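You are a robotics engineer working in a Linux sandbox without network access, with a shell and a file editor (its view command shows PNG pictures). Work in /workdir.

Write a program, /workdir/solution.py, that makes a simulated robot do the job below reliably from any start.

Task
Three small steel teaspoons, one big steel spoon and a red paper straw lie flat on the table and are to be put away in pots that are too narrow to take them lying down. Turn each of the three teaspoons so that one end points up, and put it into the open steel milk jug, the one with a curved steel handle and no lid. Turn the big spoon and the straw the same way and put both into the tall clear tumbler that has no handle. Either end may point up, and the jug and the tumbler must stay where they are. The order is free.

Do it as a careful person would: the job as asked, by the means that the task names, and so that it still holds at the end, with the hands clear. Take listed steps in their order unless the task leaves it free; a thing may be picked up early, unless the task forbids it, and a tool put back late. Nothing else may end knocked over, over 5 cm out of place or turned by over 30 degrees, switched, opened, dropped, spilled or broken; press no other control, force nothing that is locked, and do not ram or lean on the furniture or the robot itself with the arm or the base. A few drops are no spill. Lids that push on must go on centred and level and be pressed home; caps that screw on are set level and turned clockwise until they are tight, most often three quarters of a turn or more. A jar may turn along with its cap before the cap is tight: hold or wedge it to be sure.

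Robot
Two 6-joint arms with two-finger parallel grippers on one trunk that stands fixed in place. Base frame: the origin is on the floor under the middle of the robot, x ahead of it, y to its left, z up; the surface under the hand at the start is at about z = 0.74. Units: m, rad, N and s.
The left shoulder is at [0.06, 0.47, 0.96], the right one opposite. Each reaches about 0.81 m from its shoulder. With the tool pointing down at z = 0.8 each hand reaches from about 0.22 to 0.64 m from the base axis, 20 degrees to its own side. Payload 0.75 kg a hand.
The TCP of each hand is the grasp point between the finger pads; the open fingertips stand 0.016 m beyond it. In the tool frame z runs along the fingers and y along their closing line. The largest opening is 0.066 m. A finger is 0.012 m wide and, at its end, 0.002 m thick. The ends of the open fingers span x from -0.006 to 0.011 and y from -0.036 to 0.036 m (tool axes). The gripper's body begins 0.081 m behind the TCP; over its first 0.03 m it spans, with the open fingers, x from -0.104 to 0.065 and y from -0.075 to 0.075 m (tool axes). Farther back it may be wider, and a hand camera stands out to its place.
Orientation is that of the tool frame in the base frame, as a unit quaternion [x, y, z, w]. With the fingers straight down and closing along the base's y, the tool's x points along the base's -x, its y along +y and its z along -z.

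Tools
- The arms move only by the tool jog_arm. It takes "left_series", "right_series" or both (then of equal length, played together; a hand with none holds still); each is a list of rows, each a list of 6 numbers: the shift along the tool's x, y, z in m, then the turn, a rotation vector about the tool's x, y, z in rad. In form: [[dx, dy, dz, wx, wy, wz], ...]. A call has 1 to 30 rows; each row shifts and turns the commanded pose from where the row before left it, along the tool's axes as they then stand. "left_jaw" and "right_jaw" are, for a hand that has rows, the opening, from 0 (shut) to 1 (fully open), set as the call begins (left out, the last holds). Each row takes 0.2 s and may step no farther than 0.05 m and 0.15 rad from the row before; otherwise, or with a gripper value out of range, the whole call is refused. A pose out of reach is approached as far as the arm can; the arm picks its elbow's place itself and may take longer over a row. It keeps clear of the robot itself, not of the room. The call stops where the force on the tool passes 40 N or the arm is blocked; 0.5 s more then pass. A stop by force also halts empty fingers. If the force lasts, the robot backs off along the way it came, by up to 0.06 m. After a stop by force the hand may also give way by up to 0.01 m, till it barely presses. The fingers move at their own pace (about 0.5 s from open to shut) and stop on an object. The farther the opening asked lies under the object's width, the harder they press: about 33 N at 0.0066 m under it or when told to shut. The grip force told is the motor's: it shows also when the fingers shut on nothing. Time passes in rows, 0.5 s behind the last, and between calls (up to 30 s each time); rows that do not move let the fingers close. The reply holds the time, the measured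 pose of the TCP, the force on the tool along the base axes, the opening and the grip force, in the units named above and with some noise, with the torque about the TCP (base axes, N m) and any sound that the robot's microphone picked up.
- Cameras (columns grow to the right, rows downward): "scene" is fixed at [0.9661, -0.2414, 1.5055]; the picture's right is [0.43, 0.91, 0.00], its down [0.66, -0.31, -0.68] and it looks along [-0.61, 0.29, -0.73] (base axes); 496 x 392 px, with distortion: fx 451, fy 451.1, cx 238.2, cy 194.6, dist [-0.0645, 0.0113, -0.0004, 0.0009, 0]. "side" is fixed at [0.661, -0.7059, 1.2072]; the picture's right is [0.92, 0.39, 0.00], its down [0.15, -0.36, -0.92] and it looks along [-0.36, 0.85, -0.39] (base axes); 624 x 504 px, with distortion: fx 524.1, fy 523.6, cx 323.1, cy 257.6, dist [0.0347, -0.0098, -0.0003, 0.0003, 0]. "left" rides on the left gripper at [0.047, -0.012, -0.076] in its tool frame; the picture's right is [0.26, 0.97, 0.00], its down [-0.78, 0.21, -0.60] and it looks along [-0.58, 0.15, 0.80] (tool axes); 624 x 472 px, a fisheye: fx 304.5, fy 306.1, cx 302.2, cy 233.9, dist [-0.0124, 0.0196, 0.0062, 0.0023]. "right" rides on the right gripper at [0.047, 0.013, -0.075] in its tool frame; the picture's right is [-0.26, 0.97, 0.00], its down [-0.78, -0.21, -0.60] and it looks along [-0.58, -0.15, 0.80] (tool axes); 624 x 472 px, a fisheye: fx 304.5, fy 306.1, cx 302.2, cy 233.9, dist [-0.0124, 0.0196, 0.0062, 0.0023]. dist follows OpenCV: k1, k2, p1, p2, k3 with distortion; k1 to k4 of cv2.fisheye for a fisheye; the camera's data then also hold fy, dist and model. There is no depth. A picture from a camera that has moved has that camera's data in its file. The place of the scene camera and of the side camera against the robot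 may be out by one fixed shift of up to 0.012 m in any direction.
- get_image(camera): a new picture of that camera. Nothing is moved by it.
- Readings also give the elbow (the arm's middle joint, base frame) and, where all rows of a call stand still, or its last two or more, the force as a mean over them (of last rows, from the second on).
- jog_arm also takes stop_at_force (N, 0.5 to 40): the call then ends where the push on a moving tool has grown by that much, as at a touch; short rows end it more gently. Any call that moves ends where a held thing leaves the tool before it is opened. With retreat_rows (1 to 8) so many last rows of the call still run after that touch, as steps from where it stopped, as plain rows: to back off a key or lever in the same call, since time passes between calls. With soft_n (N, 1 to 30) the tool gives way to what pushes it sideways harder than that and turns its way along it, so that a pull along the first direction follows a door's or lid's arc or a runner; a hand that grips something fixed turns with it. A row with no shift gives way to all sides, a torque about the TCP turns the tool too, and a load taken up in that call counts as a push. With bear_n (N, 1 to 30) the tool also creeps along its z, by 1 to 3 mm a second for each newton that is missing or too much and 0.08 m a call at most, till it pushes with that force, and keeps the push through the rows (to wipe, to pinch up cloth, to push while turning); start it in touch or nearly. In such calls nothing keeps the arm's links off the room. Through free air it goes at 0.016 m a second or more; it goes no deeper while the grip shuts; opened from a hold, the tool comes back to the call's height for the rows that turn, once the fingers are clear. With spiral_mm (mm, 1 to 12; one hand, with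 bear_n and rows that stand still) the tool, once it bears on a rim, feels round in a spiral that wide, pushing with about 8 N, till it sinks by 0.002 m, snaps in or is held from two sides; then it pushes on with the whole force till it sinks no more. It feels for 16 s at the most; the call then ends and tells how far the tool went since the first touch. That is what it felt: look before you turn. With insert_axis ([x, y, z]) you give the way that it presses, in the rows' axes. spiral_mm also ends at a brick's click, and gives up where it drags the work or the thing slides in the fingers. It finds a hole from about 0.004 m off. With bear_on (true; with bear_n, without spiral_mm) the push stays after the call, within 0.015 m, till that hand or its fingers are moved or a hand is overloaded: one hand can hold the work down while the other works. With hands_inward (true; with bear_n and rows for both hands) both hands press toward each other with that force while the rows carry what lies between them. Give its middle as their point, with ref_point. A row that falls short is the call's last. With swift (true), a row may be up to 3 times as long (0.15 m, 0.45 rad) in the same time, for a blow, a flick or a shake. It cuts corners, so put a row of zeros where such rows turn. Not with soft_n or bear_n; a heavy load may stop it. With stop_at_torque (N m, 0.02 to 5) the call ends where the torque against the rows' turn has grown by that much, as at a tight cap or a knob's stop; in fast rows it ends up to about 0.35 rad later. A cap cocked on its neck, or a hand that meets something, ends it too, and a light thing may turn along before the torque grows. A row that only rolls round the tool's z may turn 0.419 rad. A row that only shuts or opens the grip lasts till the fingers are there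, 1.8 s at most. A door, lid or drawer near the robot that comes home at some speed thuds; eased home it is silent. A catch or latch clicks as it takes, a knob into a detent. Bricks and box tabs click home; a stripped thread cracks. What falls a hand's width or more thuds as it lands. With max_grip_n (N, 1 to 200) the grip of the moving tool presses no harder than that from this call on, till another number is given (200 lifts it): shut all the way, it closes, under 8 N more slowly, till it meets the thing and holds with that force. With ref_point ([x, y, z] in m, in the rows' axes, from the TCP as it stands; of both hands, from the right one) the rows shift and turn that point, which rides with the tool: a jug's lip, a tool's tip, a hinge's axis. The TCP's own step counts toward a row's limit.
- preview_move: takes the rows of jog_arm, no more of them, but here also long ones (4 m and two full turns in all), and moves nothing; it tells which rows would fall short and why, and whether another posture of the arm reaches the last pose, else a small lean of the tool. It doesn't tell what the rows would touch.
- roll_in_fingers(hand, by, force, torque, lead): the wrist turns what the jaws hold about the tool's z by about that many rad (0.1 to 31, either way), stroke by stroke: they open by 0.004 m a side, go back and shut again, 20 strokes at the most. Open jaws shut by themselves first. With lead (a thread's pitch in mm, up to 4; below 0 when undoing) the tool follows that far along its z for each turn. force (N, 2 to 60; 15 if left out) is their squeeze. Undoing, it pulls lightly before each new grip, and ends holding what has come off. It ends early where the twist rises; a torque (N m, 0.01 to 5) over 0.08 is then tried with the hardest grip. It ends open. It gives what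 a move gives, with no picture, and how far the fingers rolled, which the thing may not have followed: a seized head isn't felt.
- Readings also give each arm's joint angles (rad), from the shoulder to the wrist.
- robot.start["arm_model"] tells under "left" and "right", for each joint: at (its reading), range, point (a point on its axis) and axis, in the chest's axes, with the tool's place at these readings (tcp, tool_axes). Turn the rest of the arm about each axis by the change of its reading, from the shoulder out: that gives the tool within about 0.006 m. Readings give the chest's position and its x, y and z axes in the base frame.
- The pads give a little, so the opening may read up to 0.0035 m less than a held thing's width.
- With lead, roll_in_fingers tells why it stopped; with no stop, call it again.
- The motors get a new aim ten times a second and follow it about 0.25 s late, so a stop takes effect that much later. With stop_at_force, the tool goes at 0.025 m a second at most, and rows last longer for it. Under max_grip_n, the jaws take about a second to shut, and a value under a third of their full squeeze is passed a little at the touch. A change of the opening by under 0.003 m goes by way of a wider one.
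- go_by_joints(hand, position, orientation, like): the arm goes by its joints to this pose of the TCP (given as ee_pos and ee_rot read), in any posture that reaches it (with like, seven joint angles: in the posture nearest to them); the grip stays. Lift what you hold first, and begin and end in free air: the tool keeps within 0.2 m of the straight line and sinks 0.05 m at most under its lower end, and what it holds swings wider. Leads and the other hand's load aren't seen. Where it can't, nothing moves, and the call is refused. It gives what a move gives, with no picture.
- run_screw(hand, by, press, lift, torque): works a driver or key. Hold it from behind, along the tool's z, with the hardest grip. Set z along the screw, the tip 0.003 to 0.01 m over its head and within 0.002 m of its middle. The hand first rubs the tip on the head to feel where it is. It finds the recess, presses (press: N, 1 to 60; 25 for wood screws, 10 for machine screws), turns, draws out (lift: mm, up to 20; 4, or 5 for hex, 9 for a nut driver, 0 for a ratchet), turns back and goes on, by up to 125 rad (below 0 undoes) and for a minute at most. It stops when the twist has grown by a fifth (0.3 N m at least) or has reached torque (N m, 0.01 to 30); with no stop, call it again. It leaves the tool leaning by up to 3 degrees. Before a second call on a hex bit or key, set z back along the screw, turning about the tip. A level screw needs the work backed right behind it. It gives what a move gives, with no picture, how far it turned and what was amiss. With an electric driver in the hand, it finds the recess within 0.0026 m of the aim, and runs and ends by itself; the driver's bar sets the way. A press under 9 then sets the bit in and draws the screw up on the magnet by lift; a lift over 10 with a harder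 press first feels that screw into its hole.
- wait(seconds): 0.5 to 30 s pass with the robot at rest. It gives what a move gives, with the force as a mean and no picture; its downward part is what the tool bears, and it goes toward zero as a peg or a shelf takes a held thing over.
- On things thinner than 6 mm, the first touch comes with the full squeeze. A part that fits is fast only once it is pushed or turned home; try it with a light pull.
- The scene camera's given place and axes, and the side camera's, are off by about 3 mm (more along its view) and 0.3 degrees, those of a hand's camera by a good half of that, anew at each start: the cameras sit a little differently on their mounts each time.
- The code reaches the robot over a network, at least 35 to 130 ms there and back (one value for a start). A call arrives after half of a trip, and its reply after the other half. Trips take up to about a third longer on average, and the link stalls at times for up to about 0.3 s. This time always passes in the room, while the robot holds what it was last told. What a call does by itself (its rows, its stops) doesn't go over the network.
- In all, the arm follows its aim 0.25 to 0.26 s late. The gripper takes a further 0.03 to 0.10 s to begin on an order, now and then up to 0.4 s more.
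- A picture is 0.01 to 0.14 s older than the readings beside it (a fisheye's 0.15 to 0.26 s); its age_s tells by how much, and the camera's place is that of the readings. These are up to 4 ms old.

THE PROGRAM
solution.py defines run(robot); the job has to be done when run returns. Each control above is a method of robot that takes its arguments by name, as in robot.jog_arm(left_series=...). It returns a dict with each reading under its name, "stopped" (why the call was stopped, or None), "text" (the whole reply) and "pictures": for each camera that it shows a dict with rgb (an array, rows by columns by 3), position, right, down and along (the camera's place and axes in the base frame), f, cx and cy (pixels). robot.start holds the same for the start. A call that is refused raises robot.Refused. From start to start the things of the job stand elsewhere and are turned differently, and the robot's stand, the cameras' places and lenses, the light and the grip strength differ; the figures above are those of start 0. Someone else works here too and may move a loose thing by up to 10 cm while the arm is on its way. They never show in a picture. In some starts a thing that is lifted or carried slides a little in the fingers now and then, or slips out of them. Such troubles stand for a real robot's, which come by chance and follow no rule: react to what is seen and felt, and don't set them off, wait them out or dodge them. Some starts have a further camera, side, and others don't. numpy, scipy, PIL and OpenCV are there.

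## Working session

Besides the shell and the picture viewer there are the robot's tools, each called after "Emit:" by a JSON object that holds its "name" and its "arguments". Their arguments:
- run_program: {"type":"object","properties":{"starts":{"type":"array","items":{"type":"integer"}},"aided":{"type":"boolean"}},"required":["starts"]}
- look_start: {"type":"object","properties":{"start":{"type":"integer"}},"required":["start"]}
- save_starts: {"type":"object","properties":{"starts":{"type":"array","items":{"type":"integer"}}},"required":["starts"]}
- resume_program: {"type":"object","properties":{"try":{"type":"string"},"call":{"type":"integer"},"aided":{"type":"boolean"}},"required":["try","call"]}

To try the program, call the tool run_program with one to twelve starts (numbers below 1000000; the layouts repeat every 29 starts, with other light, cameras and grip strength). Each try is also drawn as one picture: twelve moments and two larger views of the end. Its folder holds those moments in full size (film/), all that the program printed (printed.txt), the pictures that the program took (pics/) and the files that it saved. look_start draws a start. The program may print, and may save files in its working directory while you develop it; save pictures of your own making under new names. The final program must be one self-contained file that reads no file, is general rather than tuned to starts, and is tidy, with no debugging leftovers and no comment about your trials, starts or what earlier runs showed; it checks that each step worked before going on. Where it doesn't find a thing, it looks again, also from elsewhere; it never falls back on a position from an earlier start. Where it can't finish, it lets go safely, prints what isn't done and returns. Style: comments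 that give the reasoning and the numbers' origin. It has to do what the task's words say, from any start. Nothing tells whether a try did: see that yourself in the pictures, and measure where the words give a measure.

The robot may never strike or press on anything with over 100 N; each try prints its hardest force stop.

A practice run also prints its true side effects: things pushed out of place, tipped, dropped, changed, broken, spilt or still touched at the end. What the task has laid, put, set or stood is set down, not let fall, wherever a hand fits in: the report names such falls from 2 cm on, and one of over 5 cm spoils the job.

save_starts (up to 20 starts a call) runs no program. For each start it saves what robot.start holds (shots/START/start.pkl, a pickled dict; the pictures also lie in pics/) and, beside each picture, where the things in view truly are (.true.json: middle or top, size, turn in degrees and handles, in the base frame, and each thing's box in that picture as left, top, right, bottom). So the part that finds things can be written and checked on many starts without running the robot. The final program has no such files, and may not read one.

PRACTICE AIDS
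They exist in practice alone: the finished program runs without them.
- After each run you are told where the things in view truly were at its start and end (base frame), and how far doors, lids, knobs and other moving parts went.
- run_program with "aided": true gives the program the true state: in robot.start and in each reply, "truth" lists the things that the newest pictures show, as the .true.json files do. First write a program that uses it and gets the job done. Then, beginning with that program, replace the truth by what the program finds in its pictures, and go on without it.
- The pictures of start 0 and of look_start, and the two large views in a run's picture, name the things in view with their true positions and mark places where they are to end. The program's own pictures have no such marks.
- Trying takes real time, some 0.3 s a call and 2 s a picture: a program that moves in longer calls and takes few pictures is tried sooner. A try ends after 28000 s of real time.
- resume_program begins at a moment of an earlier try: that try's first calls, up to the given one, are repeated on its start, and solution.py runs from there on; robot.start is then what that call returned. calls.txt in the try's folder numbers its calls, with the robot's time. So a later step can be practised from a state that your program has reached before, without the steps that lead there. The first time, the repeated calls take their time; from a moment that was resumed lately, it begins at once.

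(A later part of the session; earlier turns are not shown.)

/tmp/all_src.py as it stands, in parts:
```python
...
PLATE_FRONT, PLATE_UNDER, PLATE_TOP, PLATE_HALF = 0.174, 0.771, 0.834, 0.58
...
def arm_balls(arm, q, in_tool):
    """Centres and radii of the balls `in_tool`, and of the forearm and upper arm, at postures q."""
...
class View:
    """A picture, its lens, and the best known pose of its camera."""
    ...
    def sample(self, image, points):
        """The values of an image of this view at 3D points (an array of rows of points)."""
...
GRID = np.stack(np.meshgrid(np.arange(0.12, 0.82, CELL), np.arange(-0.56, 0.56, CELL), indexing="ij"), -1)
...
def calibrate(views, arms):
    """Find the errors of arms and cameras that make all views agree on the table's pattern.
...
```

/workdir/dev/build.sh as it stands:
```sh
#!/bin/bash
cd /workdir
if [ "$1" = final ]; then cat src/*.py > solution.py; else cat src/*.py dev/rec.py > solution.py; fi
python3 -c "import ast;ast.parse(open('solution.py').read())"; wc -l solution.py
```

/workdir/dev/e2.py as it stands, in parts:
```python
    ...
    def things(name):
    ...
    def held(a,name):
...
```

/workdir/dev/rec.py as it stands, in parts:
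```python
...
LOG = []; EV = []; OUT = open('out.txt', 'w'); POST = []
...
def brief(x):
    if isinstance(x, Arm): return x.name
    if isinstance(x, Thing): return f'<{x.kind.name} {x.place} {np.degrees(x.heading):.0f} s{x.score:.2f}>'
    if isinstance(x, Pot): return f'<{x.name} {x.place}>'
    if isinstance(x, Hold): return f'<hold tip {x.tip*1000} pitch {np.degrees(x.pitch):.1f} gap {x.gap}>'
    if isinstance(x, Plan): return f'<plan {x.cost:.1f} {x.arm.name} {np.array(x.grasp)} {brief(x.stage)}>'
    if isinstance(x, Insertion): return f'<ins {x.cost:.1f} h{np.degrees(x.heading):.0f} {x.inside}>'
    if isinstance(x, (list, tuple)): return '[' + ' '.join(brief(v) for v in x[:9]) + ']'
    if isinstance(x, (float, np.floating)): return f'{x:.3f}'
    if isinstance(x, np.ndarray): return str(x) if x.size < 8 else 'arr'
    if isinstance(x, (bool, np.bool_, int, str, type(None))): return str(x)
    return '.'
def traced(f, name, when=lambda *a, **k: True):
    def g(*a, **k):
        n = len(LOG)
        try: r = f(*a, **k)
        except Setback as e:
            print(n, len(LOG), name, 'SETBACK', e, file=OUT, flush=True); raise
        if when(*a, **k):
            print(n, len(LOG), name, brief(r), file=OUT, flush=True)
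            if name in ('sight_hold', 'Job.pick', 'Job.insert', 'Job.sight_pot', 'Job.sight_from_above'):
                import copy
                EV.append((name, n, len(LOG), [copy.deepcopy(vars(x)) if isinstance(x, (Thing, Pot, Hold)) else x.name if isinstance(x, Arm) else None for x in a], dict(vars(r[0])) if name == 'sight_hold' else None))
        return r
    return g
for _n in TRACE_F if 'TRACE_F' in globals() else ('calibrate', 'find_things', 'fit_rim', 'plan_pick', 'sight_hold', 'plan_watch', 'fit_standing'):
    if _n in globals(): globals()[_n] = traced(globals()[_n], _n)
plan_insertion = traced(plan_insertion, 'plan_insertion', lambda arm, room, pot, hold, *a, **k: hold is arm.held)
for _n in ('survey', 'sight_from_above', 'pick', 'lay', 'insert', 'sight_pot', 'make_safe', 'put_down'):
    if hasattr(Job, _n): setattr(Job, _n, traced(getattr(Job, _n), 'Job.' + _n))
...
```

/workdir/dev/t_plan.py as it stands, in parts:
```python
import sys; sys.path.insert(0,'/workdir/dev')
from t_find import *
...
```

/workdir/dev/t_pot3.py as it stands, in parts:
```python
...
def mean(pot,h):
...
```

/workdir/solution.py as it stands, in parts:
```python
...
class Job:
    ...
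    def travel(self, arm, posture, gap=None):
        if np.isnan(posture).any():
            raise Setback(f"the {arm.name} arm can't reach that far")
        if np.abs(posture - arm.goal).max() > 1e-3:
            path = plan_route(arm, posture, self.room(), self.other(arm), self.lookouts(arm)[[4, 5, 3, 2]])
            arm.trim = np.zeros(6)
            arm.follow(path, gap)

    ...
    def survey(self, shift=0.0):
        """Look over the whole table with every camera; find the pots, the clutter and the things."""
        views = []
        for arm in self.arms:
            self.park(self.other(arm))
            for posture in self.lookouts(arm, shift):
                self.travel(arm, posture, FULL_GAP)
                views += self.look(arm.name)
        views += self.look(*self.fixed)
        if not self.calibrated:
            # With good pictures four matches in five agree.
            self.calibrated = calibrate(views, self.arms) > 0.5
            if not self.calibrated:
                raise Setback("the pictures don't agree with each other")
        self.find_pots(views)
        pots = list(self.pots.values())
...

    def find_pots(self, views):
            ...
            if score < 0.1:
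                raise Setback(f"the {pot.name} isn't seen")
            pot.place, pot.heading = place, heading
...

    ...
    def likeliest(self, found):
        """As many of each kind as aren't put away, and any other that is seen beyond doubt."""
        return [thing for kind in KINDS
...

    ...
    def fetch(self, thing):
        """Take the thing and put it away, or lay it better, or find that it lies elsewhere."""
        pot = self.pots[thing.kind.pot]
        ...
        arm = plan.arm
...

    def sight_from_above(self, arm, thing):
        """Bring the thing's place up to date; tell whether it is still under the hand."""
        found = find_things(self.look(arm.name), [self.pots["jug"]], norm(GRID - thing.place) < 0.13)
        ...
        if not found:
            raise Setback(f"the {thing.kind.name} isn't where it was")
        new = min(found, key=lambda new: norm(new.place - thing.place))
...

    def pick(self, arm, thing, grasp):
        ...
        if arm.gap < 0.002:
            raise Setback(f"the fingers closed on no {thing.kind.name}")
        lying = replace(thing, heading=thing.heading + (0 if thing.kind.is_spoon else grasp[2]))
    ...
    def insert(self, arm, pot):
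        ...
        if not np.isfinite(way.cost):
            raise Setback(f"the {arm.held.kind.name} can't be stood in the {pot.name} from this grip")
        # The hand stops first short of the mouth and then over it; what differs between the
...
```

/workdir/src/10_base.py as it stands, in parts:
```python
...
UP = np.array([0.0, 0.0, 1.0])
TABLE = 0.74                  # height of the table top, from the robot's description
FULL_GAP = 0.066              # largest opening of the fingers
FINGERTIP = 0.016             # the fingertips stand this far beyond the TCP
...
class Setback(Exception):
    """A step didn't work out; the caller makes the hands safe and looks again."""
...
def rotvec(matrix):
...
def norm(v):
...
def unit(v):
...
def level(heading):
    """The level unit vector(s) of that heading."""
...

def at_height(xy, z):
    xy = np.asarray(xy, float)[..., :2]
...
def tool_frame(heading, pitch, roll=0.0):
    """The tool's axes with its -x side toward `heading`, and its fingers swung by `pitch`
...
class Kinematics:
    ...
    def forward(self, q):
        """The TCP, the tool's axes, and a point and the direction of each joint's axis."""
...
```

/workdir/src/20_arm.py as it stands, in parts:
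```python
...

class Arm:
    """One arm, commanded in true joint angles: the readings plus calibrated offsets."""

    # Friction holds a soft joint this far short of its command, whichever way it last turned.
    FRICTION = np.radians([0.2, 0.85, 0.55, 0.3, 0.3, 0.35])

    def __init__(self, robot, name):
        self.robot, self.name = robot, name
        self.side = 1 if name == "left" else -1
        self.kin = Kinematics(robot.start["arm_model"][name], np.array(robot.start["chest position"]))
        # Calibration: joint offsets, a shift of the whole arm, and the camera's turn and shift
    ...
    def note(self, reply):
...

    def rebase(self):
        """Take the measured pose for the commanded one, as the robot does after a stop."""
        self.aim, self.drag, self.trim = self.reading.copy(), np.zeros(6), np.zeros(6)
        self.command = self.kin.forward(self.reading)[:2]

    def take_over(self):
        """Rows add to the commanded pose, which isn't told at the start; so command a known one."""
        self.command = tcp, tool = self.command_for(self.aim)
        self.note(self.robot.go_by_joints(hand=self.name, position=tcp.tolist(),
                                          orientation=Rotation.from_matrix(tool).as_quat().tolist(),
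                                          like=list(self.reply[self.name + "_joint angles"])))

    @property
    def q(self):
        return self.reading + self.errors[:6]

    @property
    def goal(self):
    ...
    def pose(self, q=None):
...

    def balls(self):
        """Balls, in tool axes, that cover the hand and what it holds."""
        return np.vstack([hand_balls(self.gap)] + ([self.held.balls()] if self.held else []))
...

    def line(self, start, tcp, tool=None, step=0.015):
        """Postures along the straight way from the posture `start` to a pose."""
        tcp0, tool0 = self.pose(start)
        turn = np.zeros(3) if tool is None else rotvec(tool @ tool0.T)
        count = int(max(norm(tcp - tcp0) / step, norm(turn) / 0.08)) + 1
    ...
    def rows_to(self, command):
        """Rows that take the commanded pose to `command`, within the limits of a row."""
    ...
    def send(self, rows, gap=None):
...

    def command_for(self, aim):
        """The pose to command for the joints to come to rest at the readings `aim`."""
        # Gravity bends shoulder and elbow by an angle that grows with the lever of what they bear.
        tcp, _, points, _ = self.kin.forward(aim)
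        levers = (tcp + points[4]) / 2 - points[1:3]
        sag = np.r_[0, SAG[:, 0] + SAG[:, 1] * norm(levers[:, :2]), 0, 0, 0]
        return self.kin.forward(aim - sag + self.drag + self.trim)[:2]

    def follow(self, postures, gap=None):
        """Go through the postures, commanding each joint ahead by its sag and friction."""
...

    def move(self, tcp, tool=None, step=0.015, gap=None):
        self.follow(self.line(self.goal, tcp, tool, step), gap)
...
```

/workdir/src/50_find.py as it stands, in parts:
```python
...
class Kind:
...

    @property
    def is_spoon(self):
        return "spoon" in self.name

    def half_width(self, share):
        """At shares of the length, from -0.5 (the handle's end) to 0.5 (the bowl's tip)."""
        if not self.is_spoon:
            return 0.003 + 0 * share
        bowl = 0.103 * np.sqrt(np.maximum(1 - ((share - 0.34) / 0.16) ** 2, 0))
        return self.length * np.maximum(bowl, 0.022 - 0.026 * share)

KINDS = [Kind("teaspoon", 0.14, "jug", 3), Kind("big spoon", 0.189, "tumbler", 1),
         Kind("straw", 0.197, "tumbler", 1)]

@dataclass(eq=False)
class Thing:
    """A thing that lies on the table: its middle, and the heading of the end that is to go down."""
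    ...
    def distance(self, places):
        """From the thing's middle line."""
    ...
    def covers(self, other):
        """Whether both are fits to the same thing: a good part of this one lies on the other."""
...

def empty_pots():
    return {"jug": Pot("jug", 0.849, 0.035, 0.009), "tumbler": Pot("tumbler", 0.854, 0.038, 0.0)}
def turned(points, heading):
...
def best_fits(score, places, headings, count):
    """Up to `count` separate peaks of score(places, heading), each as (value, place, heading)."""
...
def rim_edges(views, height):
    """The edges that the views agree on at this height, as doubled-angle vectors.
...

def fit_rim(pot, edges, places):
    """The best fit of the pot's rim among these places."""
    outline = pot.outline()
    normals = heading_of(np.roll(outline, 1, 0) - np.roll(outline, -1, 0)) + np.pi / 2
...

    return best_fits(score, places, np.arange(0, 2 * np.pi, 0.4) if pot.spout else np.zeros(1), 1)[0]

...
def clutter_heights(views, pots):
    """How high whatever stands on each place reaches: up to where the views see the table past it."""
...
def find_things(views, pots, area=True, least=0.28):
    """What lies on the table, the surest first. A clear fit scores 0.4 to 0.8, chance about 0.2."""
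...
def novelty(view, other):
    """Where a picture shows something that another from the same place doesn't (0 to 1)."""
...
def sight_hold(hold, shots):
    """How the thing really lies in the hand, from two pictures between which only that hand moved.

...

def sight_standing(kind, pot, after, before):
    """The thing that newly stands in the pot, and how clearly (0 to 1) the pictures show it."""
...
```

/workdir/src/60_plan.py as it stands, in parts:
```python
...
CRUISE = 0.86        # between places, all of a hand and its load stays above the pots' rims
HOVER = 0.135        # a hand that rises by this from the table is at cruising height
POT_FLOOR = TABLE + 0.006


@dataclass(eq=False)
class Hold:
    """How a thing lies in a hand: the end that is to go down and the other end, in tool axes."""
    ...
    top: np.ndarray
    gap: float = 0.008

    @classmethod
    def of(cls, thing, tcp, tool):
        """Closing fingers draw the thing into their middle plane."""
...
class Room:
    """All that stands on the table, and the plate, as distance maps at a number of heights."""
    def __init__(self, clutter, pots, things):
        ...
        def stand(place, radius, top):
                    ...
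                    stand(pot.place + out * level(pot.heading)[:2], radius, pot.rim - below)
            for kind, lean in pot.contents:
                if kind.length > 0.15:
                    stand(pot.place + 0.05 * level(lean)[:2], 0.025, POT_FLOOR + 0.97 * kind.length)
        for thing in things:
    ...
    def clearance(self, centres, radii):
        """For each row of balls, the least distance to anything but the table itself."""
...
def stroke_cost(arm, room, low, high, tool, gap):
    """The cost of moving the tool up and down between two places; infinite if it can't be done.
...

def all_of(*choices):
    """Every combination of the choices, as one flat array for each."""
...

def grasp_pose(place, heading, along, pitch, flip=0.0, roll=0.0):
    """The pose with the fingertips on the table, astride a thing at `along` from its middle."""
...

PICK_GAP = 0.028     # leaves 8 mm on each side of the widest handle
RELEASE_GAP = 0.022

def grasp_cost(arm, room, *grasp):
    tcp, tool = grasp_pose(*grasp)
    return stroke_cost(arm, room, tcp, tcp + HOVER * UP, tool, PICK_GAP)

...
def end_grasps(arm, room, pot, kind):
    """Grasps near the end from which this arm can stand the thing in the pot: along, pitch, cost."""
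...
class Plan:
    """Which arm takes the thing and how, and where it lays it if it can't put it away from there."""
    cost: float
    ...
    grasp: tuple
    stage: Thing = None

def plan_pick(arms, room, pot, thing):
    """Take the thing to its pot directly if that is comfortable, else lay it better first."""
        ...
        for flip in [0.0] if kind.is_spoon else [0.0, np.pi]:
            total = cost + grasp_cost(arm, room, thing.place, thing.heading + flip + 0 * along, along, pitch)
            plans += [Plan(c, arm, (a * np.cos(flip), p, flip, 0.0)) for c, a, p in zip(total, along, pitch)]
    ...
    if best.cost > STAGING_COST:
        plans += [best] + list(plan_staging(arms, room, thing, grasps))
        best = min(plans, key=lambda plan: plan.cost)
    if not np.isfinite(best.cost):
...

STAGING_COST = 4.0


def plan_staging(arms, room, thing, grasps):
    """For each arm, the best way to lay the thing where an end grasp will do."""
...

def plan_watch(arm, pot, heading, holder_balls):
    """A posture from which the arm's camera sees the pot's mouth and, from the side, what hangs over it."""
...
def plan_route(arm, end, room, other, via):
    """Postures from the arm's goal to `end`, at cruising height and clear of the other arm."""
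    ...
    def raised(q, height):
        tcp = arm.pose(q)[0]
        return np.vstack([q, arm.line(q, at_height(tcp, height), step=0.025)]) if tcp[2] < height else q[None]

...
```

View /workdir/v/m.png

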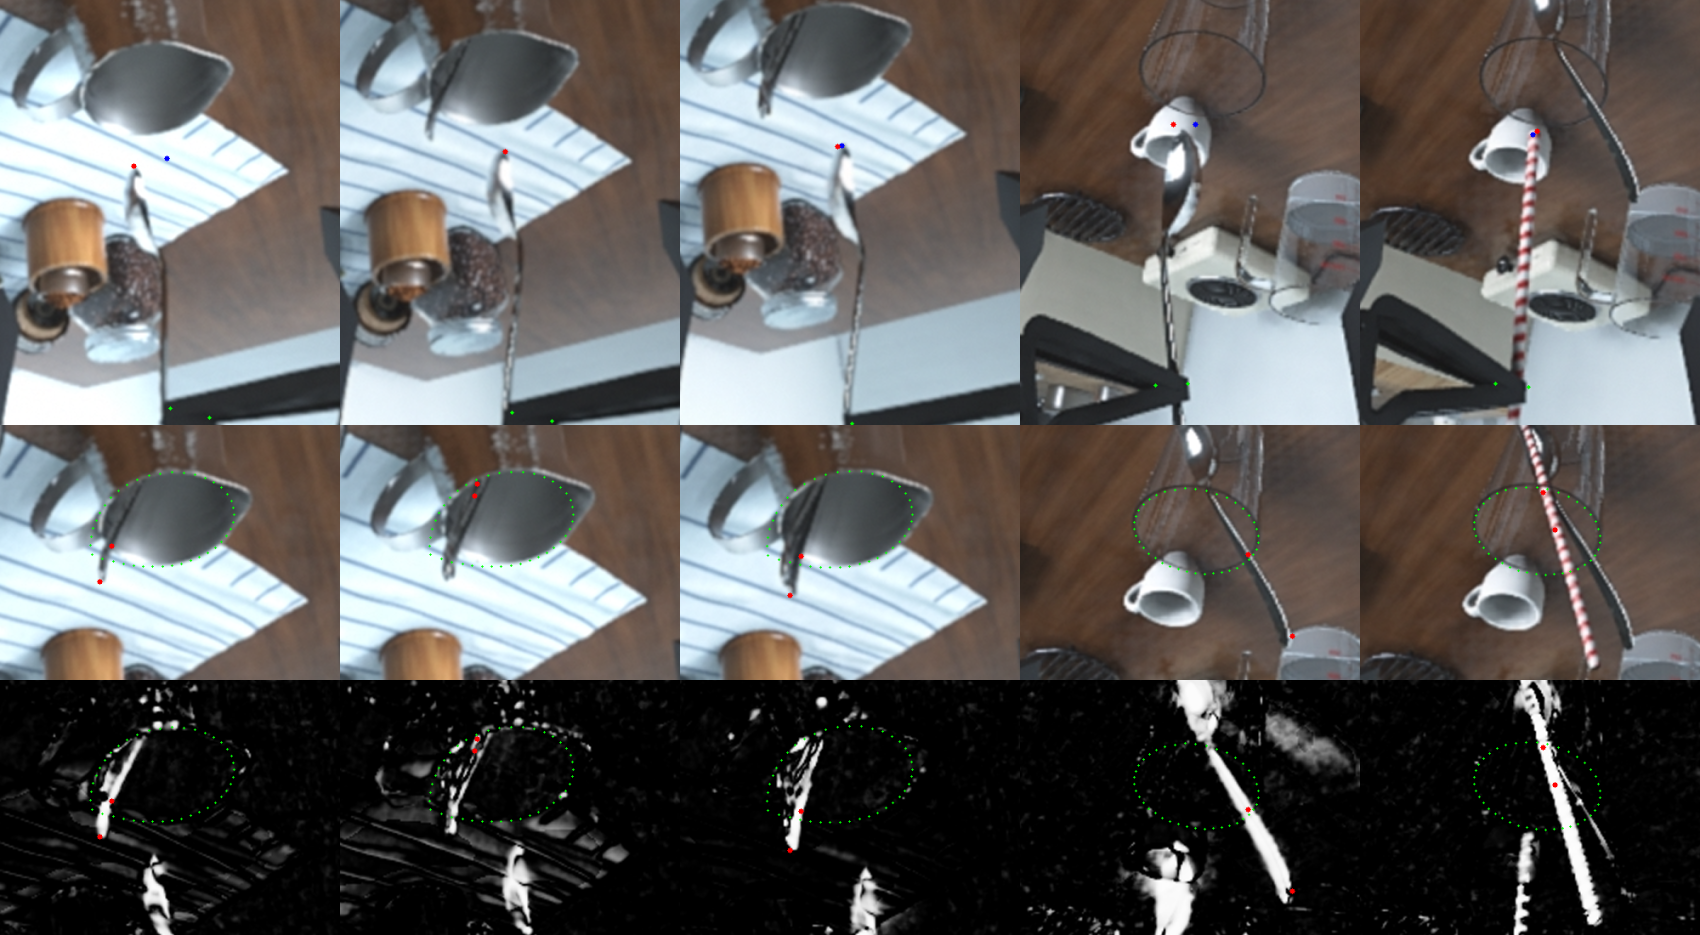

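```bash
cd /workdir; python3 - <<'E'
def sub(path,*pairs):
    s=open(path).read()
    for a,b in pairs:
        assert s.count(a)==1,(path,a,s.count(a))
        s=s.replace(a,b)
    open(path,'w').write(s)
def cut(path,a,b,new):
    s=open(path).read(); i=s.index(a); j=s.index(b,i) if b else len(s)
    open(path,'w').write(s[:i]+new+s[j:])
open('dev/ed.py','w').write('''def sub(path,*pairs):
    s=open(path).read()
    for a,b in pairs:
        assert s.count(a)==1,(path,a,s.count(a))
        s=s.replace(a,b)
    open(path,'w').write(s)
def cut(path,a,b,new):
    s=open(path).read(); i=s.index(a); j=s.index(b,i) if b else len(s)
    open(path,'w').write(s[:i]+new+s[j:])
''')
# ---- base
sub('src/10_base.py',('''def at_height(xy, z):''','''def wrapped(angle, period=2 * np.pi):
    return (angle + period / 2) % period - period / 2


def all_of(*choices):
    """Every combination of the choices, as one flat array for each."""
    return [grid.ravel() for grid in np.meshgrid(*choices, indexing="ij")]


def at_height(xy, z):'''))
# ---- arm
cut('src/20_arm.py','\nSAG =','    def __init__','''

class Arm:
    """One arm, commanded in true joint angles: the readings plus calibrated offsets."""

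    # Friction holds a soft joint this far short of its command, whichever way it last turned.
    # Like the sag below, it is the measured gap between commands and readings.
    FRICTION = np.radians([0.18, 0.95, 0.48, 0.3, 0.3, 0.33])

''')
cut('src/20_arm.py','    def rebase','    @property','''    def rebase(self):
        """Take the measured pose for the commanded one, which it roughly is after a stop."""
        self.aim, self.drag, self.trim = self.reading.copy(), np.zeros(6), np.zeros(6)
        self.command = self.kin.forward(self.reading)[:2]
        self.in_step = False

    def take_over(self):
        """Rows add to the commanded pose, which is never told; so command a known one."""
        self.rebase()
        self.in_step = True
        tcp, tool = self.command_for(self.aim)
        self.note(self.robot.go_by_joints(hand=self.name, position=tcp.tolist(),
                                          orientation=Rotation.from_matrix(tool).as_quat().tolist(),
                                          like=list(self.reply[self.name + "_joint angles"])))
        self.command = tcp, tool

''')
cut('src/20_arm.py','    def command_for','    def follow','''    def command_for(self, aim):
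        """The pose to command for the joints to come to rest at the readings `aim`."""
        # Gravity bends the elbow by 0.4 degrees, the shoulder by 4 for each metre of lever.
        tcp, _, points, _ = self.kin.forward(aim)
        lever = norm(((tcp + points[4]) / 2 - points[1])[:2])
        sag = np.radians([0, 4 * lever - 0.4, 0.4, 0, 0, 0])
        return self.kin.forward(aim - sag + self.drag + self.trim)[:2]

''')
cut('src/20_arm.py','    def move(',None,'''    def move(self, tcp, tool, step=0.015, gap=None):
        self.follow(self.line(self.goal, tcp, tool, step), gap)

    def make_up(self):
        """Let a move that goes on the same way make up for what the joints are short of their aim."""
        self.trim = np.clip(self.trim + self.aim - self.reading, -0.025, 0.025)
        self.aim = self.reading.copy()

    def ease(self):
        """Stop pressing and stay: the force reading is then free of friction, and far from a stop."""
        self.aim, self.drag, self.trim = self.reading.copy(), np.zeros(6), np.zeros(6)
        self.send(self.rows_to(self.command_for(self.aim)))

    def rise(self, height):
        """Straight up from wherever the hand is."""
        tcp, tool = self.command
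        for share in np.linspace(0, 1, int(height / 0.02) + 2)[1:]:
            self.send(self.rows_to((tcp + share * height * UP, tool)))

    def set_gap(self, gap):
        self.send([[0.0] * 6] * 2, gap)
''')
sub('src/20_arm.py',('''    def line(self, start, tcp, tool=None, step=0.015):''','''    def line(self, start, tcp, tool, step):'''),
 ('''turn = np.zeros(3) if tool is None else rotvec(tool @ tool0.T)''','''turn = rotvec(tool @ tool0.T)'''),
 ('''        for share in np.linspace(0, 1, int(height / 0.02) + 2)[1:]:
            self.send(self.rows_to((tcp + share * height * UP, tool)))''','''        self.send([row for share in np.linspace(0, 1, int(height / 0.015) + 2)[1:]
                   for row in self.rows_to((tcp + share * height * UP, tool))])'''))
# ---- find
cut('src/50_find.py','@dataclass(eq=False)\nclass Standing','def empty_pots','')
cut('src/50_find.py','def sight_standing',None,'''def news_in_mouth(pot, after, before):
    """The share of the pot's mouth in which the later of two pictures shows something new."""
    mouth = at_height(GRID[norm(GRID - pot.place) < pot.radius - 0.004], pot.rim)
    return np.mean(after.sample(novelty(after, before), mouth[None]) > 0.5)
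''')
sub('src/50_find.py',('''def fit_rim(pot, edges, places):
    """The best fit of the pot's rim among these places."""
    outline = pot.outline()''','''def fit_rim(pot, views, places, headings):
    """The best fit of the pot's rim among these places and headings: score, place, heading."""
    edges, outline = rim_edges(views, pot.rim), pot.outline()'''),
 ('''best_fits(score, places, np.arange(0, 2 * np.pi, 0.4) if pot.spout else np.zeros(1), 1)[0]''','''best_fits(score, places, headings, 1)[0]'''))
# ---- plan
cut('src/60_plan.py','def all_of','def grasp_pose','')
cut('src/60_plan.py','PICK_GAP = 0.028','def grasp_cost','')
sub('src/60_plan.py',('''POT_FLOOR = TABLE + 0.006
''','''POT_FLOOR = TABLE + 0.006
PICK_GAP = 0.028     # leaves 8 mm on each side of the widest handle
RELEASE_GAP = 0.022  # frees every handle, and keeps the fingers over the mouth
STAGING_COST = 4.0   # a comfortable grasp and insertion cost 1 to 2; above this, a detour pays
'''),('''STAGING_COST = 4.0


''',''),('''    gap: float = 0.008
''',''),('''    def balls(self):
        share''','''    @property
    def grasp(self):
        """The grasp, in the sense of grasp_pose, with which the hand can lay the thing down."""
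        flip = np.pi * (self.tip[0] > self.top[0])
        along = (FINGERTIP * UP - (self.tip + self.top) / 2) @ unit(self.tip - self.top)
        # A thing that has swung farther than the hand can lean is swung back by the table.
        return along, np.clip(wrapped(self.pitch + flip), -0.55, 0.55), flip, 0.0

    def balls(self):
        share'''),('''            for kind, lean in pot.contents:
                if kind.length > 0.15:
                    stand(pot.place + 0.05 * level(lean)[:2], 0.025, POT_FLOOR + 0.97 * kind.length)''',
'''            # What is in a pot leans on its rim at up to 30 degrees, away from the hand that let go.
            for kind, lean in pot.contents:
                stand(pot.place + 0.32 * kind.length * level(lean)[:2], 0.13 * kind.length,
                      POT_FLOOR + 0.96 * kind.length)'''),
('''    """Which arm takes the thing and how, and where it lays it if it can't put it away from there."""''','''    """Which arm takes the thing and how, and whether it can put it away from that grasp."""'''),
('''    stage: Thing = None''','''    direct: bool = True'''),
('''arm.line(q, at_height(tcp, height), step=0.025)''','''arm.line(q, at_height(tcp, height), tool, 0.025)'''),
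('''        tcp = arm.pose(q)[0]
        return np.vstack''','''        tcp, tool = arm.pose(q)
        return np.vstack'''),
('''        plans += [best] + list(plan_staging(arms, room, thing, grasps))
        best = min(plans, key=lambda plan: plan.cost)''','''        best = min([best, *plan_staging(room, thing, grasps)], key=lambda plan: plan.cost)'''))
cut('src/60_plan.py','def plan_staging','def plan_watch','''def resting_places(room, kind, grasps):
    """Free places and headings for a thing, and the cost of taking it to its pot from there."""
    x, y, heading = all_of(np.arange(0.3, 0.5, 0.03), np.arange(-0.35, 0.36, 0.035),
                           np.arange(0, 2 * np.pi, np.pi / 8))
    places, along = np.column_stack([x, y]), np.linspace(-0.5, 0.5, 9)[:, None] * kind.length
    axis = at_height(places, TABLE)[:, None] + along * level(heading)[:, None]
    # Well clear of all else, and of the table's edge, which may be up to 6 cm short of the plate.
    free = (room.clearance(axis, np.zeros(9)) > 0.035) & (axis[..., 0].min(1) > PLATE_FRONT + 0.09)
    places, heading = places[free], heading[free]
    if not len(places):
        raise Setback(f"there is no free place for the {kind.name}")
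    later = np.full(len(places), 100.0)
    for arm, (along, pitch, cost) in grasps.items():
        for k in cost.argsort()[:4]:
            later = np.minimum(later, cost[k] + grasp_cost(arm, room, places, heading, along[k], pitch[k]))
    return places, heading, later


def plan_staging(room, thing, grasps):
    """Grasps anywhere along the thing, with which an arm can lay it where an end grasp will do."""
    kind = thing.kind
    places, heading, later = resting_places(room, kind, grasps)
    shares = np.linspace(-0.35, 0.12, 6) if kind.is_spoon else np.linspace(-0.4, 0.4, 7)
    options = along, pitch, flip, roll = all_of(shares * kind.length, np.radians(np.arange(-30, 31, 10)),
                                                [0.0, np.pi], np.radians(np.arange(-24, 25, 8)))
    for arm in grasps:
        # A sideways lean keeps one fingertip off the table; it suits the middle, where a handle arches.
        now = (grasp_cost(arm, room, thing.place, thing.heading, *options) + (pitch / np.radians(30)) ** 2
               + 6 * np.abs(roll) + (4 + 60 * np.abs(roll)) * np.abs(along))
        for k in now.argsort()[:8]:
            laying = grasp_cost(arm, room, places, heading, along[k], pitch[k], flip[k])
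            yield Plan(now[k] + (laying + later).min() + STAGING_COST / 2, arm,
                       tuple(option[k] for option in options), direct=False)


def plan_laying(arm, arms, room, pot):
    """Where the arm best lays what it holds, to be taken anew."""
    kind = arm.held.kind
    places, heading, later = resting_places(room, kind, {taker: end_grasps(taker, room, pot, kind) for taker in arms})
    cost = later + grasp_cost(arm, room, places, heading, *arm.held.grasp) + 2 * norm(places - arm.pose()[0][:2])
    if not np.isfinite(cost.min()):
        raise Setback(f"the {kind.name} can't be laid down from this grip")
    return Thing(kind, places[cost.argmin()], heading[cost.argmin()])


''')
sub('src/60_plan.py',('''thing.heading + flip + 0 * along, along, pitch)''','''thing.heading + flip, along, pitch)'''),
('''    return stroke_cost(arm, room, tcp, tcp + HOVER * UP, tool, PICK_GAP)''','''    tcp, tool = tcp.reshape(-1, 3), tool.reshape(-1, 3, 3)
    return stroke_cost(arm, room, tcp, tcp + HOVER * UP, tool, PICK_GAP)'''))
E
cat > src/70_job.py <<'E'


# ---------------------------------------------------------------- the job

# Where the left hand looks from (x, y, z, and heading and pitch in degrees); the right one mirrors
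# it. Together they see the table from the plate to beyond the pots and turn every joint, which
# the calibration needs. The last is where a hand waits.
LOOKOUTS = [(0.33, 0.12, 1.02, -15, -20), (0.43, 0.13, 1.04, -22, 6), (0.48, 0.24, 0.99, -85, 12),
            (0.45, 0.18, 1.0, 170, -55), (0.38, 0.26, 0.98, 35, 5), (0.27, 0.4, 1.04, -40, 10)]
# Each further survey shifts them, so that what was hidden or lost in glare is seen from elsewhere.
LOOKOUT_SHIFTS = np.array([(0.0, 0.0, 0.0), (-0.02, 0.04, -0.02), (0.02, 0.02, 0.02)])
EMPTY_GAP = 0.002    # shut on the straw, the thinnest of the things, the fingers read 4.5 mm


class Job:
    def __init__(self, robot):
        self.robot = robot
        self.arms = [Arm(robot, "left"), Arm(robot, "right")]
        self.fixed = {name: np.zeros(6) for name in robot.start["pictures"] if name not in ("left", "right")}
        self.pots, self.things, self.clutter = empty_pots(), [], np.zeros(GRID.shape[:2])
        self.calibrated, self.surveys = False, 0
        self.up_to_date = False   # whether self.things is all that lies on the table
        self.tries = []           # the place of each try at taking something

    # ------------------------------------------------------------ moving and looking

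    def other(self, arm):
        return self.arms[arm is self.arms[0]]

    def room(self, without=None):
        return Room(self.clutter, [pot for pot in self.pots.values() if pot.place is not None],
                    [thing for thing in self.things if thing is not without])

    def lookouts(self, arm, shift=0.0):
        poses = np.array(LOOKOUTS)
        return arm.posture((poses[:, :3] + shift) * [1, arm.side, 1],
                           tool_frame(np.radians(arm.side * poses[:, 3]), np.radians(poses[:, 4])))

    def travel(self, arm, posture, gap=None):
        if np.isnan(posture).any():
            raise Setback(f"the {arm.name} arm can't reach that far")
        if np.abs(posture - arm.goal).max() > 1e-3:
            path = plan_route(arm, posture, self.room(), self.other(arm), self.lookouts(arm)[[4, 5, 3, 2]])
            arm.trim = np.zeros(6)
            arm.follow(path, gap)

    def park(self, arm):
        self.travel(arm, self.lookouts(arm)[-1])

    def look(self, *cameras):
        # A picture is up to 0.26 s older than its readings, so the arms have to be at rest that long.
        reply = self.robot.wait(seconds=0.5)
        for arm in self.arms:
            arm.note(reply)
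        carriers = {arm.name: arm for arm in self.arms}
        return [View(self.robot.get_image(camera=name)["pictures"][name], self.arms, carriers.get(name),
                     self.fixed.get(name, np.zeros(6))) for name in cameras]

    def survey(self):
        """Look over the whole table with every camera; find the pots, the clutter and the things."""
        shift, views = LOOKOUT_SHIFTS[self.surveys % len(LOOKOUT_SHIFTS)], []
        self.surveys += 1
        for arm in self.arms:
            self.park(self.other(arm))
            for posture in self.lookouts(arm, shift):
                self.travel(arm, posture, FULL_GAP)
                views += self.look(arm.name)
        views += self.look(*self.fixed)
        if not self.calibrated:
            # With good pictures four matches in five agree.
            self.calibrated = calibrate(views, self.arms) > 0.5
            if not self.calibrated:
                for errors in [arm.errors for arm in self.arms] + list(self.fixed.values()):
                    errors[:] = 0
                raise Setback("the pictures don't agree with each other")
        self.find_pots(views)
        opaque = [self.pots["jug"]]
        off_pots = np.min([norm(GRID - pot.place) for pot in self.pots.values()], 0)
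        self.things = self.likeliest(find_things(views, opaque, off_pots > 0.045))
        # Pots and things are known by their shapes and may move, so they aren't kept as clutter.
        clutter = clutter_heights(views, opaque) * (off_pots > 0.085)
        for thing in self.things:
            clutter *= thing.distance(GRID) > 0.024
        self.clutter = cv2.dilate(clutter, np.ones((3, 3)))
        self.up_to_date = True

    def find_pots(self, views):
        # A pot that can be filled stands clear of the plate and within reach of a hand.
        places = GRID[::2, ::2].reshape(-1, 2)
        places = places[(places[:, 0] > PLATE_FRONT + 0.08) & (norm(places) < 0.74) & (np.abs(places[:, 1]) < 0.48)]
        # The jug comes first: its spout sets it apart, and its rim would also pass for a round one.
        # Its steel rim scores about 0.3, the glass one 0.2, and chance under half of that.
        for pot, least in zip(self.pots.values(), (0.15, 0.09)):
            score, place, heading = fit_rim(pot, views, places, np.arange(0, 2 * np.pi, 0.4 if pot.spout else 7))
            if score < least:
                raise Setback(f"the {pot.name} isn't seen")
            pot.place, pot.heading = place, heading
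            places = places[norm(places - place) > 0.07]

    def missing(self, kind):
        return kind.count - sum(inside is kind for inside, _ in self.pots[kind.pot].contents)

    def tries_at(self, thing):
        return sum(norm(place - thing.place) < 0.02 for place in self.tries)

    def likeliest(self, found):
        """As many of each kind as aren't put away, and any other that is seen beyond doubt."""
        found = [thing for thing in found if self.tries_at(thing) < 5]
        return [thing for kind in KINDS
                for rank, thing in enumerate(thing for thing in found if thing.kind is kind)
                if rank < self.missing(kind) or (rank < kind.count and thing.score > 0.5)]

    # ------------------------------------------------------------ taking and laying

    def fetch(self, thing):
        """Take the thing and put it away, or lay it better, or find that it lies elsewhere."""
        self.tries.append(thing.place)
        pot = self.pots[thing.kind.pot]
        plan = plan_pick(self.arms, self.room(thing), pot, thing)
        arm = plan.arm
        self.park(self.other(arm))
        tcp, tool = grasp_pose(thing.place, thing.heading, *plan.grasp)
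        self.travel(arm, arm.posture(tcp + HOVER * UP, tool), FULL_GAP)
        if not self.sight_from_above(arm, thing):
            return
        if np.isinf(grasp_cost(arm, self.room(thing), thing.place, thing.heading, *plan.grasp)):
            return
        self.pick(arm, thing, plan.grasp)
        if plan.direct:
            self.insert(arm, pot)
        else:
            self.lay(arm)

    def sight_from_above(self, arm, thing):
        """Bring the thing's place up to date; tell whether it is still under the hand."""
        # Someone may have moved it by 10 cm.
        found = find_things(self.look(arm.name), [self.pots["jug"]], norm(GRID - thing.place) < 0.13)
        found = [new for new in found if new.kind is thing.kind
                 and not any(new.covers(other) for other in self.things if other is not thing)]
        if not found:
            self.up_to_date = False
            raise Setback(f"the {thing.kind.name} isn't where it was")
        new = max(found, key=lambda new: new.score - norm(new.place - thing.place))
        turn = wrapped(new.heading - thing.heading, 2 * np.pi if thing.kind.is_spoon else np.pi)
        stayed = norm(new.place - thing.place) < 0.015 and abs(turn) < np.radians(10)
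        thing.place, thing.heading = new.place, thing.heading + turn
        return stayed

    def pick(self, arm, thing, grasp):
        _, _, flip, roll = grasp
        tcp, tool = grasp_pose(thing.place, thing.heading, *grasp)
        arm.move(tcp + HOVER * UP, tool, gap=PICK_GAP)
        arm.move(tcp + 0.035 * UP, tool)
        arm.make_up()
        # The table gives 1.8 N for each millimetre too deep: a few make sure of a light touch.
        depth = 0.002 + 0.001 * self.tries_at(thing)
        arm.move(tcp - depth * UP, tool, step=0.005)
        if roll:
            # The lower finger of a leaning hand rises as it closes, so the hand follows it down.
            arm.move(tcp - (depth + 0.007 * abs(np.sin(roll))) * UP, tool, gap=PICK_GAP - 0.012)
        arm.ease()
        arm.set_gap(0.0)
        if arm.gap < EMPTY_GAP:
            raise Setback(f"the fingers closed on no {thing.kind.name}")
        lying = thing if thing.kind.is_spoon else replace(thing, heading=thing.heading + flip)
        arm.held = Hold.of(lying, *arm.pose())
        self.things.remove(thing)
        # What lies partly under the plate is drawn out before it is lifted.
        share = np.linspace(-0.5, 0.5, 21)
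        nearest = (thing.points(share * thing.kind.length)[:, 0] - thing.kind.half_width(share)).min()
        out = np.array([max(0.0, PLATE_FRONT + 0.012 - nearest), 0, 0])
        arm.move(tcp + out + 0.008 * UP, tool, step=0.008)
        arm.move(tcp + out + HOVER * UP, tool)
        self.check_grip(arm)

    @staticmethod
    def check_grip(arm):
        if arm.gap < EMPTY_GAP:
            raise Setback(f"the {arm.held.kind.name} slipped out of the fingers")

    def lay(self, arm):
        thing = plan_laying(arm, self.arms, self.room(), self.pots[arm.held.kind.pot])
        tcp, tool = grasp_pose(thing.place, thing.heading, *arm.held.grasp)
        self.park(self.other(arm))
        self.travel(arm, arm.posture(tcp + HOVER * UP, tool))
        self.check_grip(arm)
        arm.move(tcp + 0.03 * UP, tool)
        arm.make_up()
        arm.move(tcp + 0.001 * UP, tool, step=0.005)
        arm.ease()
        arm.held = None
        self.things.insert(0, thing)
        arm.set_gap(PICK_GAP)
        arm.move(tcp + HOVER * UP, tool)

    # ------------------------------------------------------------ putting away

    def way_in(self, arm, pot, near=None):
        way = plan_insertion(arm, self.room(), pot, arm.held, near)
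        if np.isinf(way.cost):
            raise Setback(f"the {arm.held.kind.name} can't be stood in the {pot.name} from this grip")
        return way

    def insert(self, arm, pot):
        watcher, kind, way = self.other(arm), arm.held.kind, self.way_in(arm, pot)
        # The hand stops first short of the mouth and then over it; what differs between the
        # watcher's two pictures is the hand and the thing.
        stops = [way.above + 0.015 * UP - 0.035 * level(way.heading), way.above + 0.01 * UP]
        self.travel(arm, arm.posture(stops[0], way.tool))
        self.check_grip(arm)
        holder = arm_balls(arm, arm.posture(np.array([*stops, way.inside]), way.tool), arm.balls())
        self.travel(watcher, plan_watch(watcher, pot, way.heading, holder), FULL_GAP)
        shots = [(*self.look(watcher.name), *arm.pose())]
        arm.move(stops[1], way.tool)
        shots.append((*self.look(watcher.name), *arm.pose()))
        self.check_grip(arm)
        arm.held, _ = sight_hold(arm.held, shots)
        before = shots[1][0]
        self.sight_pot(pot, before)
        way = self.way_in(arm, pot, way.heading)
        arm.move(way.above + 0.005 * UP, way.tool)
        # The tip pauses 12 mm over the rim and again 3 cm over the floor, to be put right.
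        for tcp in (way.above + 0.018 * unit(way.inside - way.above), way.inside + 0.2 * (way.above - way.inside)):
            arm.move(tcp, way.tool, step=0.01)
            arm.make_up()
        arm.move(way.inside, way.tool, step=0.005)
        arm.held, self.up_to_date, known = None, False, self.up_to_date
        arm.set_gap(RELEASE_GAP)
        arm.move(at_height(way.inside, way.above[2] + 0.01), way.tool)
        # A handle fills a twentieth of the mouth or more; grain and reflections under a hundredth.
        if news_in_mouth(pot, *self.look(watcher.name), before) < 0.012:
            raise Setback(f"the {kind.name} isn't seen in the {pot.name}")
        pot.contents.append((kind, way.heading))
        self.up_to_date = known
        self.park(watcher)

    def sight_pot(self, pot, view):
        """Take the pot's place from the same picture as the thing's, so that their errors cancel."""
        score, place, _ = fit_rim(pot, [view], GRID[norm(GRID - pot.place) < 0.012], np.array([pot.heading]))
        if score < 0.08:
            self.up_to_date = False
            raise Setback(f"the {pot.name} isn't where it was")
        pot.place = place

    # ------------------------------------------------------------ the whole

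    def make_ready(self):
        """Bring both hands into free air and empty them, whatever they were in the middle of."""
        for arm in self.arms:
            if arm.held and arm.gap < EMPTY_GAP:
                arm.held, self.up_to_date = None, False
            if not arm.held and arm.gap < RELEASE_GAP - 0.002:
                arm.set_gap(RELEASE_GAP)
            centres, radii = arm_balls(arm, arm.q, arm.balls())
            short = CRUISE - (centres[:, 2] - radii).min()
            if short > 0.01:
                arm.in_step = False
                arm.rise(short + 0.015)
            if not arm.in_step:
                arm.take_over()
        for arm in self.arms:
            if arm.held:
                self.lay(arm)

    def undone(self):
        return [f"{self.missing(kind)} x {kind.name} not seen to go into the {kind.pot}"
                for kind in KINDS if self.missing(kind) > 0] + [f"a {thing.kind.name} lies on the table"
                                                                for thing in self.things]

    def attempt(self, step):
        try:
            self.make_ready()
            step()
        except (Setback, self.robot.Refused) as setback:
            print(setback)

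    def advance(self):
        if self.things and self.up_to_date:
            self.fetch(min(self.things, key=lambda thing: self.tries_at(thing) // 2))
        else:
            self.survey()
            self.bare_surveys = 0 if self.things else self.bare_surveys + 1

    def work(self):
        """Fetch thing after thing till a survey shows none left; if one is missing, till three do."""
        self.bare_surveys = 0
        for _ in range(40):
            self.attempt(self.advance)
            if self.bare_surveys >= (3 if self.undone() else 1):
                break
        for arm in self.arms:
            self.attempt(lambda: self.park(arm))
        print("Not done: " + "; ".join(self.undone()) if self.undone() else "All five things are put away.")


def run(robot):
    Job(robot).work()
E
python3 - <<'E'
import sys; sys.path.insert(0,'/workdir/dev')
from ed import *
sub('/workdir/dev/rec.py',("{brief(x.stage)}","{x.direct}"),(" gap {x.gap}>",">"),("'plan_watch', 'fit_standing')","'news_in_mouth', 'plan_laying')"),("'make_safe', 'put_down'","'travel_'"),
("        if when(*a, **k):","        if name in ('Job.insert','Job.pick','Job.lay') and LOG[-1][2].get('stopped'): print('  stopped', LOG[-1][2]['stopped'], file=OUT)\n        if when(*a, **k):"))
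E
cat dev/t_plan.py
```

```text
import sys; sys.path.insert(0,'/workdir/dev')
from t_find import *
import common
for s in map(int,sys.argv[1:]):
    S=common.load(s); T=common.truth(s); arms=[Arm(Fake(S),h) for h in('left','right')]; pots=empty_pots(); t0=time.time()
    for n,p in pots.items(): p.place,y=true_pot(T,n); p.heading=np.radians(y)+np.pi
    things=[Thing(k,np.array(t['centre'][:2]),np.radians(t['yaw'])) for k in KINDS for t in T if t['name']==NAMES[k.name]]
    out=[]; n=0
    while things and n<12:
        th=things.pop(0); pot=pots[th.kind.pot]; room=Room(np.zeros(GRID.shape[:2]),pots.values(),things); n+=1
        try: p=plan_pick(arms,room,pot,th)
        except Setback as e: out.append(th.kind.name[0]+':FAIL'); continue
        o=f'{th.kind.name[0]}:{p.arm.name[0].upper()}{p.cost:.1f}/{np.degrees(p.grasp[1]):.0f}'
        if p.stage: things.insert(0,p.stage); o+='>'
        else:
            if p.grasp[2]: th=replace(th,heading=th.heading+np.pi); g=(-p.grasp[0],p.grasp[1])
            else: g=p.grasp
            h=Hold.of(th,*grasp_pose(th.place,th.heading,*g)); i=plan_insertion(p.arm,room,pot,h); pot.contents.append((th.kind,i.heading))
            o+=f'/h{np.degrees(i.heading):.0f}/d{((i.inside+i.tool@h.tip)[2]-POT_FLOOR)*1000:.0f}'
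            other=arms[p.arm is arms[0]]
            try: plan_watch(other,pot,i.heading,arm_balls(p.arm,p.arm.posture(np.array([i.above,i.inside]),i.tool),hand_balls(.02)))
            except Setback: o+='NOWATCH'
        out.append(o)
    print(s,' '.join(out),'%.0fs'%(time.time()-t0))
```

```bash
cd /workdir; python3 - <<'E'
import sys; sys.path.insert(0,'/workdir/dev')
from ed import *
sub('src/70_job.py',('''        found = [thing for thing in found if self.tries_at(thing) < 5]
''','''        found = sorted(found, key=lambda thing: 0.05 * self.tries_at(thing) - thing.score)
'''),('''        self.calibrated, self.surveys = False, 0
''','''        self.calibrated, self.surveys, self.bare_surveys = False, 0, 0
'''),('''        self.bare_surveys = 0
        for _''','''        for _'''),
('''        self.up_to_date = known
''','''        self.up_to_date, self.tries = known, []
'''),('# the place of each try at taking something','# where a hand went for something since the last success'))
cut('src/70_job.py','    def advance','    def work','''    def to_fetch(self):
        """What lies on the table. After two tries the others go first, after five it is given up."""
        return sorted((thing for thing in self.things if self.tries_at(thing) < 5),
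                      key=lambda thing: self.tries_at(thing) // 2)

    def advance(self):
        if self.up_to_date and self.to_fetch():
            self.fetch(self.to_fetch()[0])
        else:
            self.survey()
            self.bare_surveys = 0 if self.to_fetch() else self.bare_surveys + 1

''')
sub('dev/t_plan.py',("        if p.stage: things.insert(0,p.stage); o+='>'","""        if not p.direct:
            if p.grasp[2] and not th.kind.is_spoon: tt=replace(th,heading=th.heading+np.pi)
            else: tt=th
            p.arm.held=Hold.of(tt,*grasp_pose(th.place,th.heading,*p.grasp)); st=plan_laying(p.arm,arms,room,pot); things.insert(0,st); o+=f'/r{np.degrees(p.grasp[3]):.0f}>'; p.arm.held=None"""))
E
export OMP_NUM_THREADS=1; (timeout 560 python3 dev/t_plan.py $(seq 0 14) > /tmp/a.txt 2>&1 &  timeout 560 python3 dev/t_plan.py $(seq 15 28) > /tmp/b.txt 2>&1; wait); cat /tmp/a.txt /tmp/b.txt
```

```text
0 t:R4.4/0/r0> t:L1.8/8/h-10/d9 t:L1.6/16/h-10/d5 t:L1.6/16/h-10/d5 b:R1.0/0/h20/d5 s:R1.0/0/h20/d5 8s
1 t:R1.6/16/h25/d5 t:L3.8/10/r0> t:R1.6/16/h25/d5 t:L2.7/16/h10/d5 b:R2.3/0/h80/d17 s:R1.0/0/h80/d5 9s
2 t:L3.8/-10/r0> t:L1.5/16/h-5/d5 t:L1.8/16/h-5/d5 t:L1.6/16/h-5/d5 b:R1.0/0/h60/d5 s:R1.0/0/h60/d5 9s
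3 t:L1.6/16/h-5/d5 t:L1.9/8/h-5/d5 t:L3.6/0/r0> t:L1.5/16/h-5/d5 b:R0.7/8/h70/d5 s:R0.8/0/h70/d5 7s
4 t:L1.6/16/h-75/d5 t:L1.6/16/h-75/d5 t:L1.6/16/h-75/d5 b:R0.7/8/h-5/d5 s:R0.8/0/h-5/d5 5s
5 t:L2.6/0/h-65/d13 t:L3.7/0/r0> t:L1.6/16/h-70/d5 t:L3.8/-10/r0> t:L1.5/16/h-70/d5 b:R0.8/0/h70/d5 s:R1.1/0/h70/d5 12s
6 t:L1.6/16/h-10/d5 t:L1.6/16/h-10/d5 t:L1.5/16/h-10/d5 b:R0.9/8/h15/d5 s:R1.0/0/h15/d5 5s
7 t:L1.6/16/h-70/d5 t:L3.7/0/r0> t:L1.6/16/h-70/d5 t:L1.6/16/h-70/d5 b:R1.0/0/h55/d5 s:R0.8/0/h55/d5 8s
8 t:L1.5/16/h-5/d5 t:L1.5/16/h-5/d5 t:L1.6/16/h-5/d5 b:R2.8/0/h30/d9 s:R1.2/0/h25/d5 5s
9 t:R2.1/0/h80/d13 t:L2.4/8/h5/d9 t:L3.5/0/h0/d13 b:R3.1/0/h65/d17 s:R0.8/0/h65/d5 6s
10 t:R1.6/16/h75/d5 t:R2.4/24/h75/d5 t:L3.0/16/h-5/d5 b:R1.3/0/h50/d5 s:R1.2/0/h50/d5 5s
11 t:L1.7/8/h-10/d9 t:L3.2/0/h0/d17 t:L2.0/8/h-5/d9 b:R3.0/-10/r0> b:R0.7/0/h15/d5 s:R0.8/0/h15/d5 9s
12 t:L3.8/0/r0> t:L1.5/16/h-5/d5 t:L2.4/0/h-10/d17 t:L1.9/24/h-5/d5 b:R0.9/0/h65/d5 s:R0.9/0/h65/d5 9s
13 t:L3.8/-10/r0> t:L1.7/16/h-70/d5 t:L3.0/0/h-70/d13 t:L1.7/16/h-70/d5 b:R0.8/0/h15/d5 s:R0.8/0/h15/d5 10s
14 t:L1.6/16/h-5/d5 t:L1.5/16/h-5/d5 t:L2.3/8/h-5/d5 b:R0.8/0/h60/d5 s:R0.9/0/h60/d5 6s
15 t:L1.6/16/h-60/d5 t:L2.0/8/h-60/d5 t:L1.5/16/h-60/d5 b:R1.3/0/h65/d5 s:R0.9/0/h65/d5 10s
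16 t:L1.8/16/h-65/d5 t:L2.4/0/h-55/d17 t:L4.8/-20/r0> t:L1.6/16/h-60/d5 b:R0.8/0/h10/d5 s:R0.8/0/h10/d5 12s
17 t:R2.1/0/h80/d13 t:R3.0/0/h75/d17 t:L3.9/0/h0/d13 b:R2.3/0/h65/d17 s:R0.8/0/h65/d5 5s
18 t:R3.0/0/h70/d17 t:L3.1/0/h0/d13 t:L4.3/0/r0> t:L2.2/16/h0/d5 b:R2.8/0/r0> b:R0.7/8/h60/d5 s:R1.4/0/h60/d5 9s
19 t:R1.6/16/h65/d5 t:L4.3/20/r0> t:R1.6/16/h65/d5 t:L3.1/16/h-20/d5 b:R0.8/8/h55/d5 s:R0.9/0/h55/d5 7s
20 t:R3.2/0/h35/d17 t:L2.5/8/h-5/d5 t:L2.8/8/h-5/d5 b:R1.2/0/h50/d5 s:R1.2/0/h50/d5 4s
21 t:L3.3/0/h-10/d13 t:L1.5/16/h-5/d5 t:L2.3/0/h-10/d17 b:R2.6/0/h70/d17 s:R0.9/0/h70/d5 6s
22 t:L3.9/-10/r0> t:L1.6/16/h-15/d5 t:L3.7/0/r0> t:L1.6/16/h-15/d5 t:L1.5/16/h-15/d5 b:R0.7/8/h5/d5 s:R0.9/0/h5/d5 10s
23 t:L2.1/0/h-80/d13 t:L2.4/0/h-75/d17 t:L3.7/-10/r0> t:L1.5/16/h-80/d5 b:R1.2/0/h75/d5 s:R1.0/0/h75/d5 10s
24 t:R2.2/8/h30/d9 t:R2.5/0/h35/d17 t:L2.5/8/h5/d5 b:R1.5/0/h65/d9 s:R0.8/0/h65/d5 6s
25 t:L1.8/8/h-75/d9 t:L1.9/8/h-75/d5 t:L2.6/0/h-75/d17 b:R1.1/0/h25/d5 s:R1.0/0/h25/d5 5s
26 t:L1.6/16/h-70/d5 t:L1.9/8/h-70/d5 t:L3.6/0/r0> t:L1.5/16/h-70/d5 b:L7.7/-10/r24> b:R0.9/8/h65/d5 s:R0.9/0/h65/d5 11s
27 t:L3.7/10/r0> t:L1.5/16/h-15/d5 t:L2.4/0/h-25/d17 t:L1.8/16/h-20/d5 b:R5.9/-10/r24> b:R0.7/8/h5/d5 s:R0.8/0/h5/d5 12s
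28 t:L2.2/0/h-20/d13 t:L3.8/0/r0> t:L1.5/16/h-15/d5 t:L1.7/16/h-15/d5 b:R1.0/8/h20/d5 s:R1.1/0/h20/d5 7s
```

```bash
cd /workdir; dev/build.sh
```

```text
1502 solution.py
```

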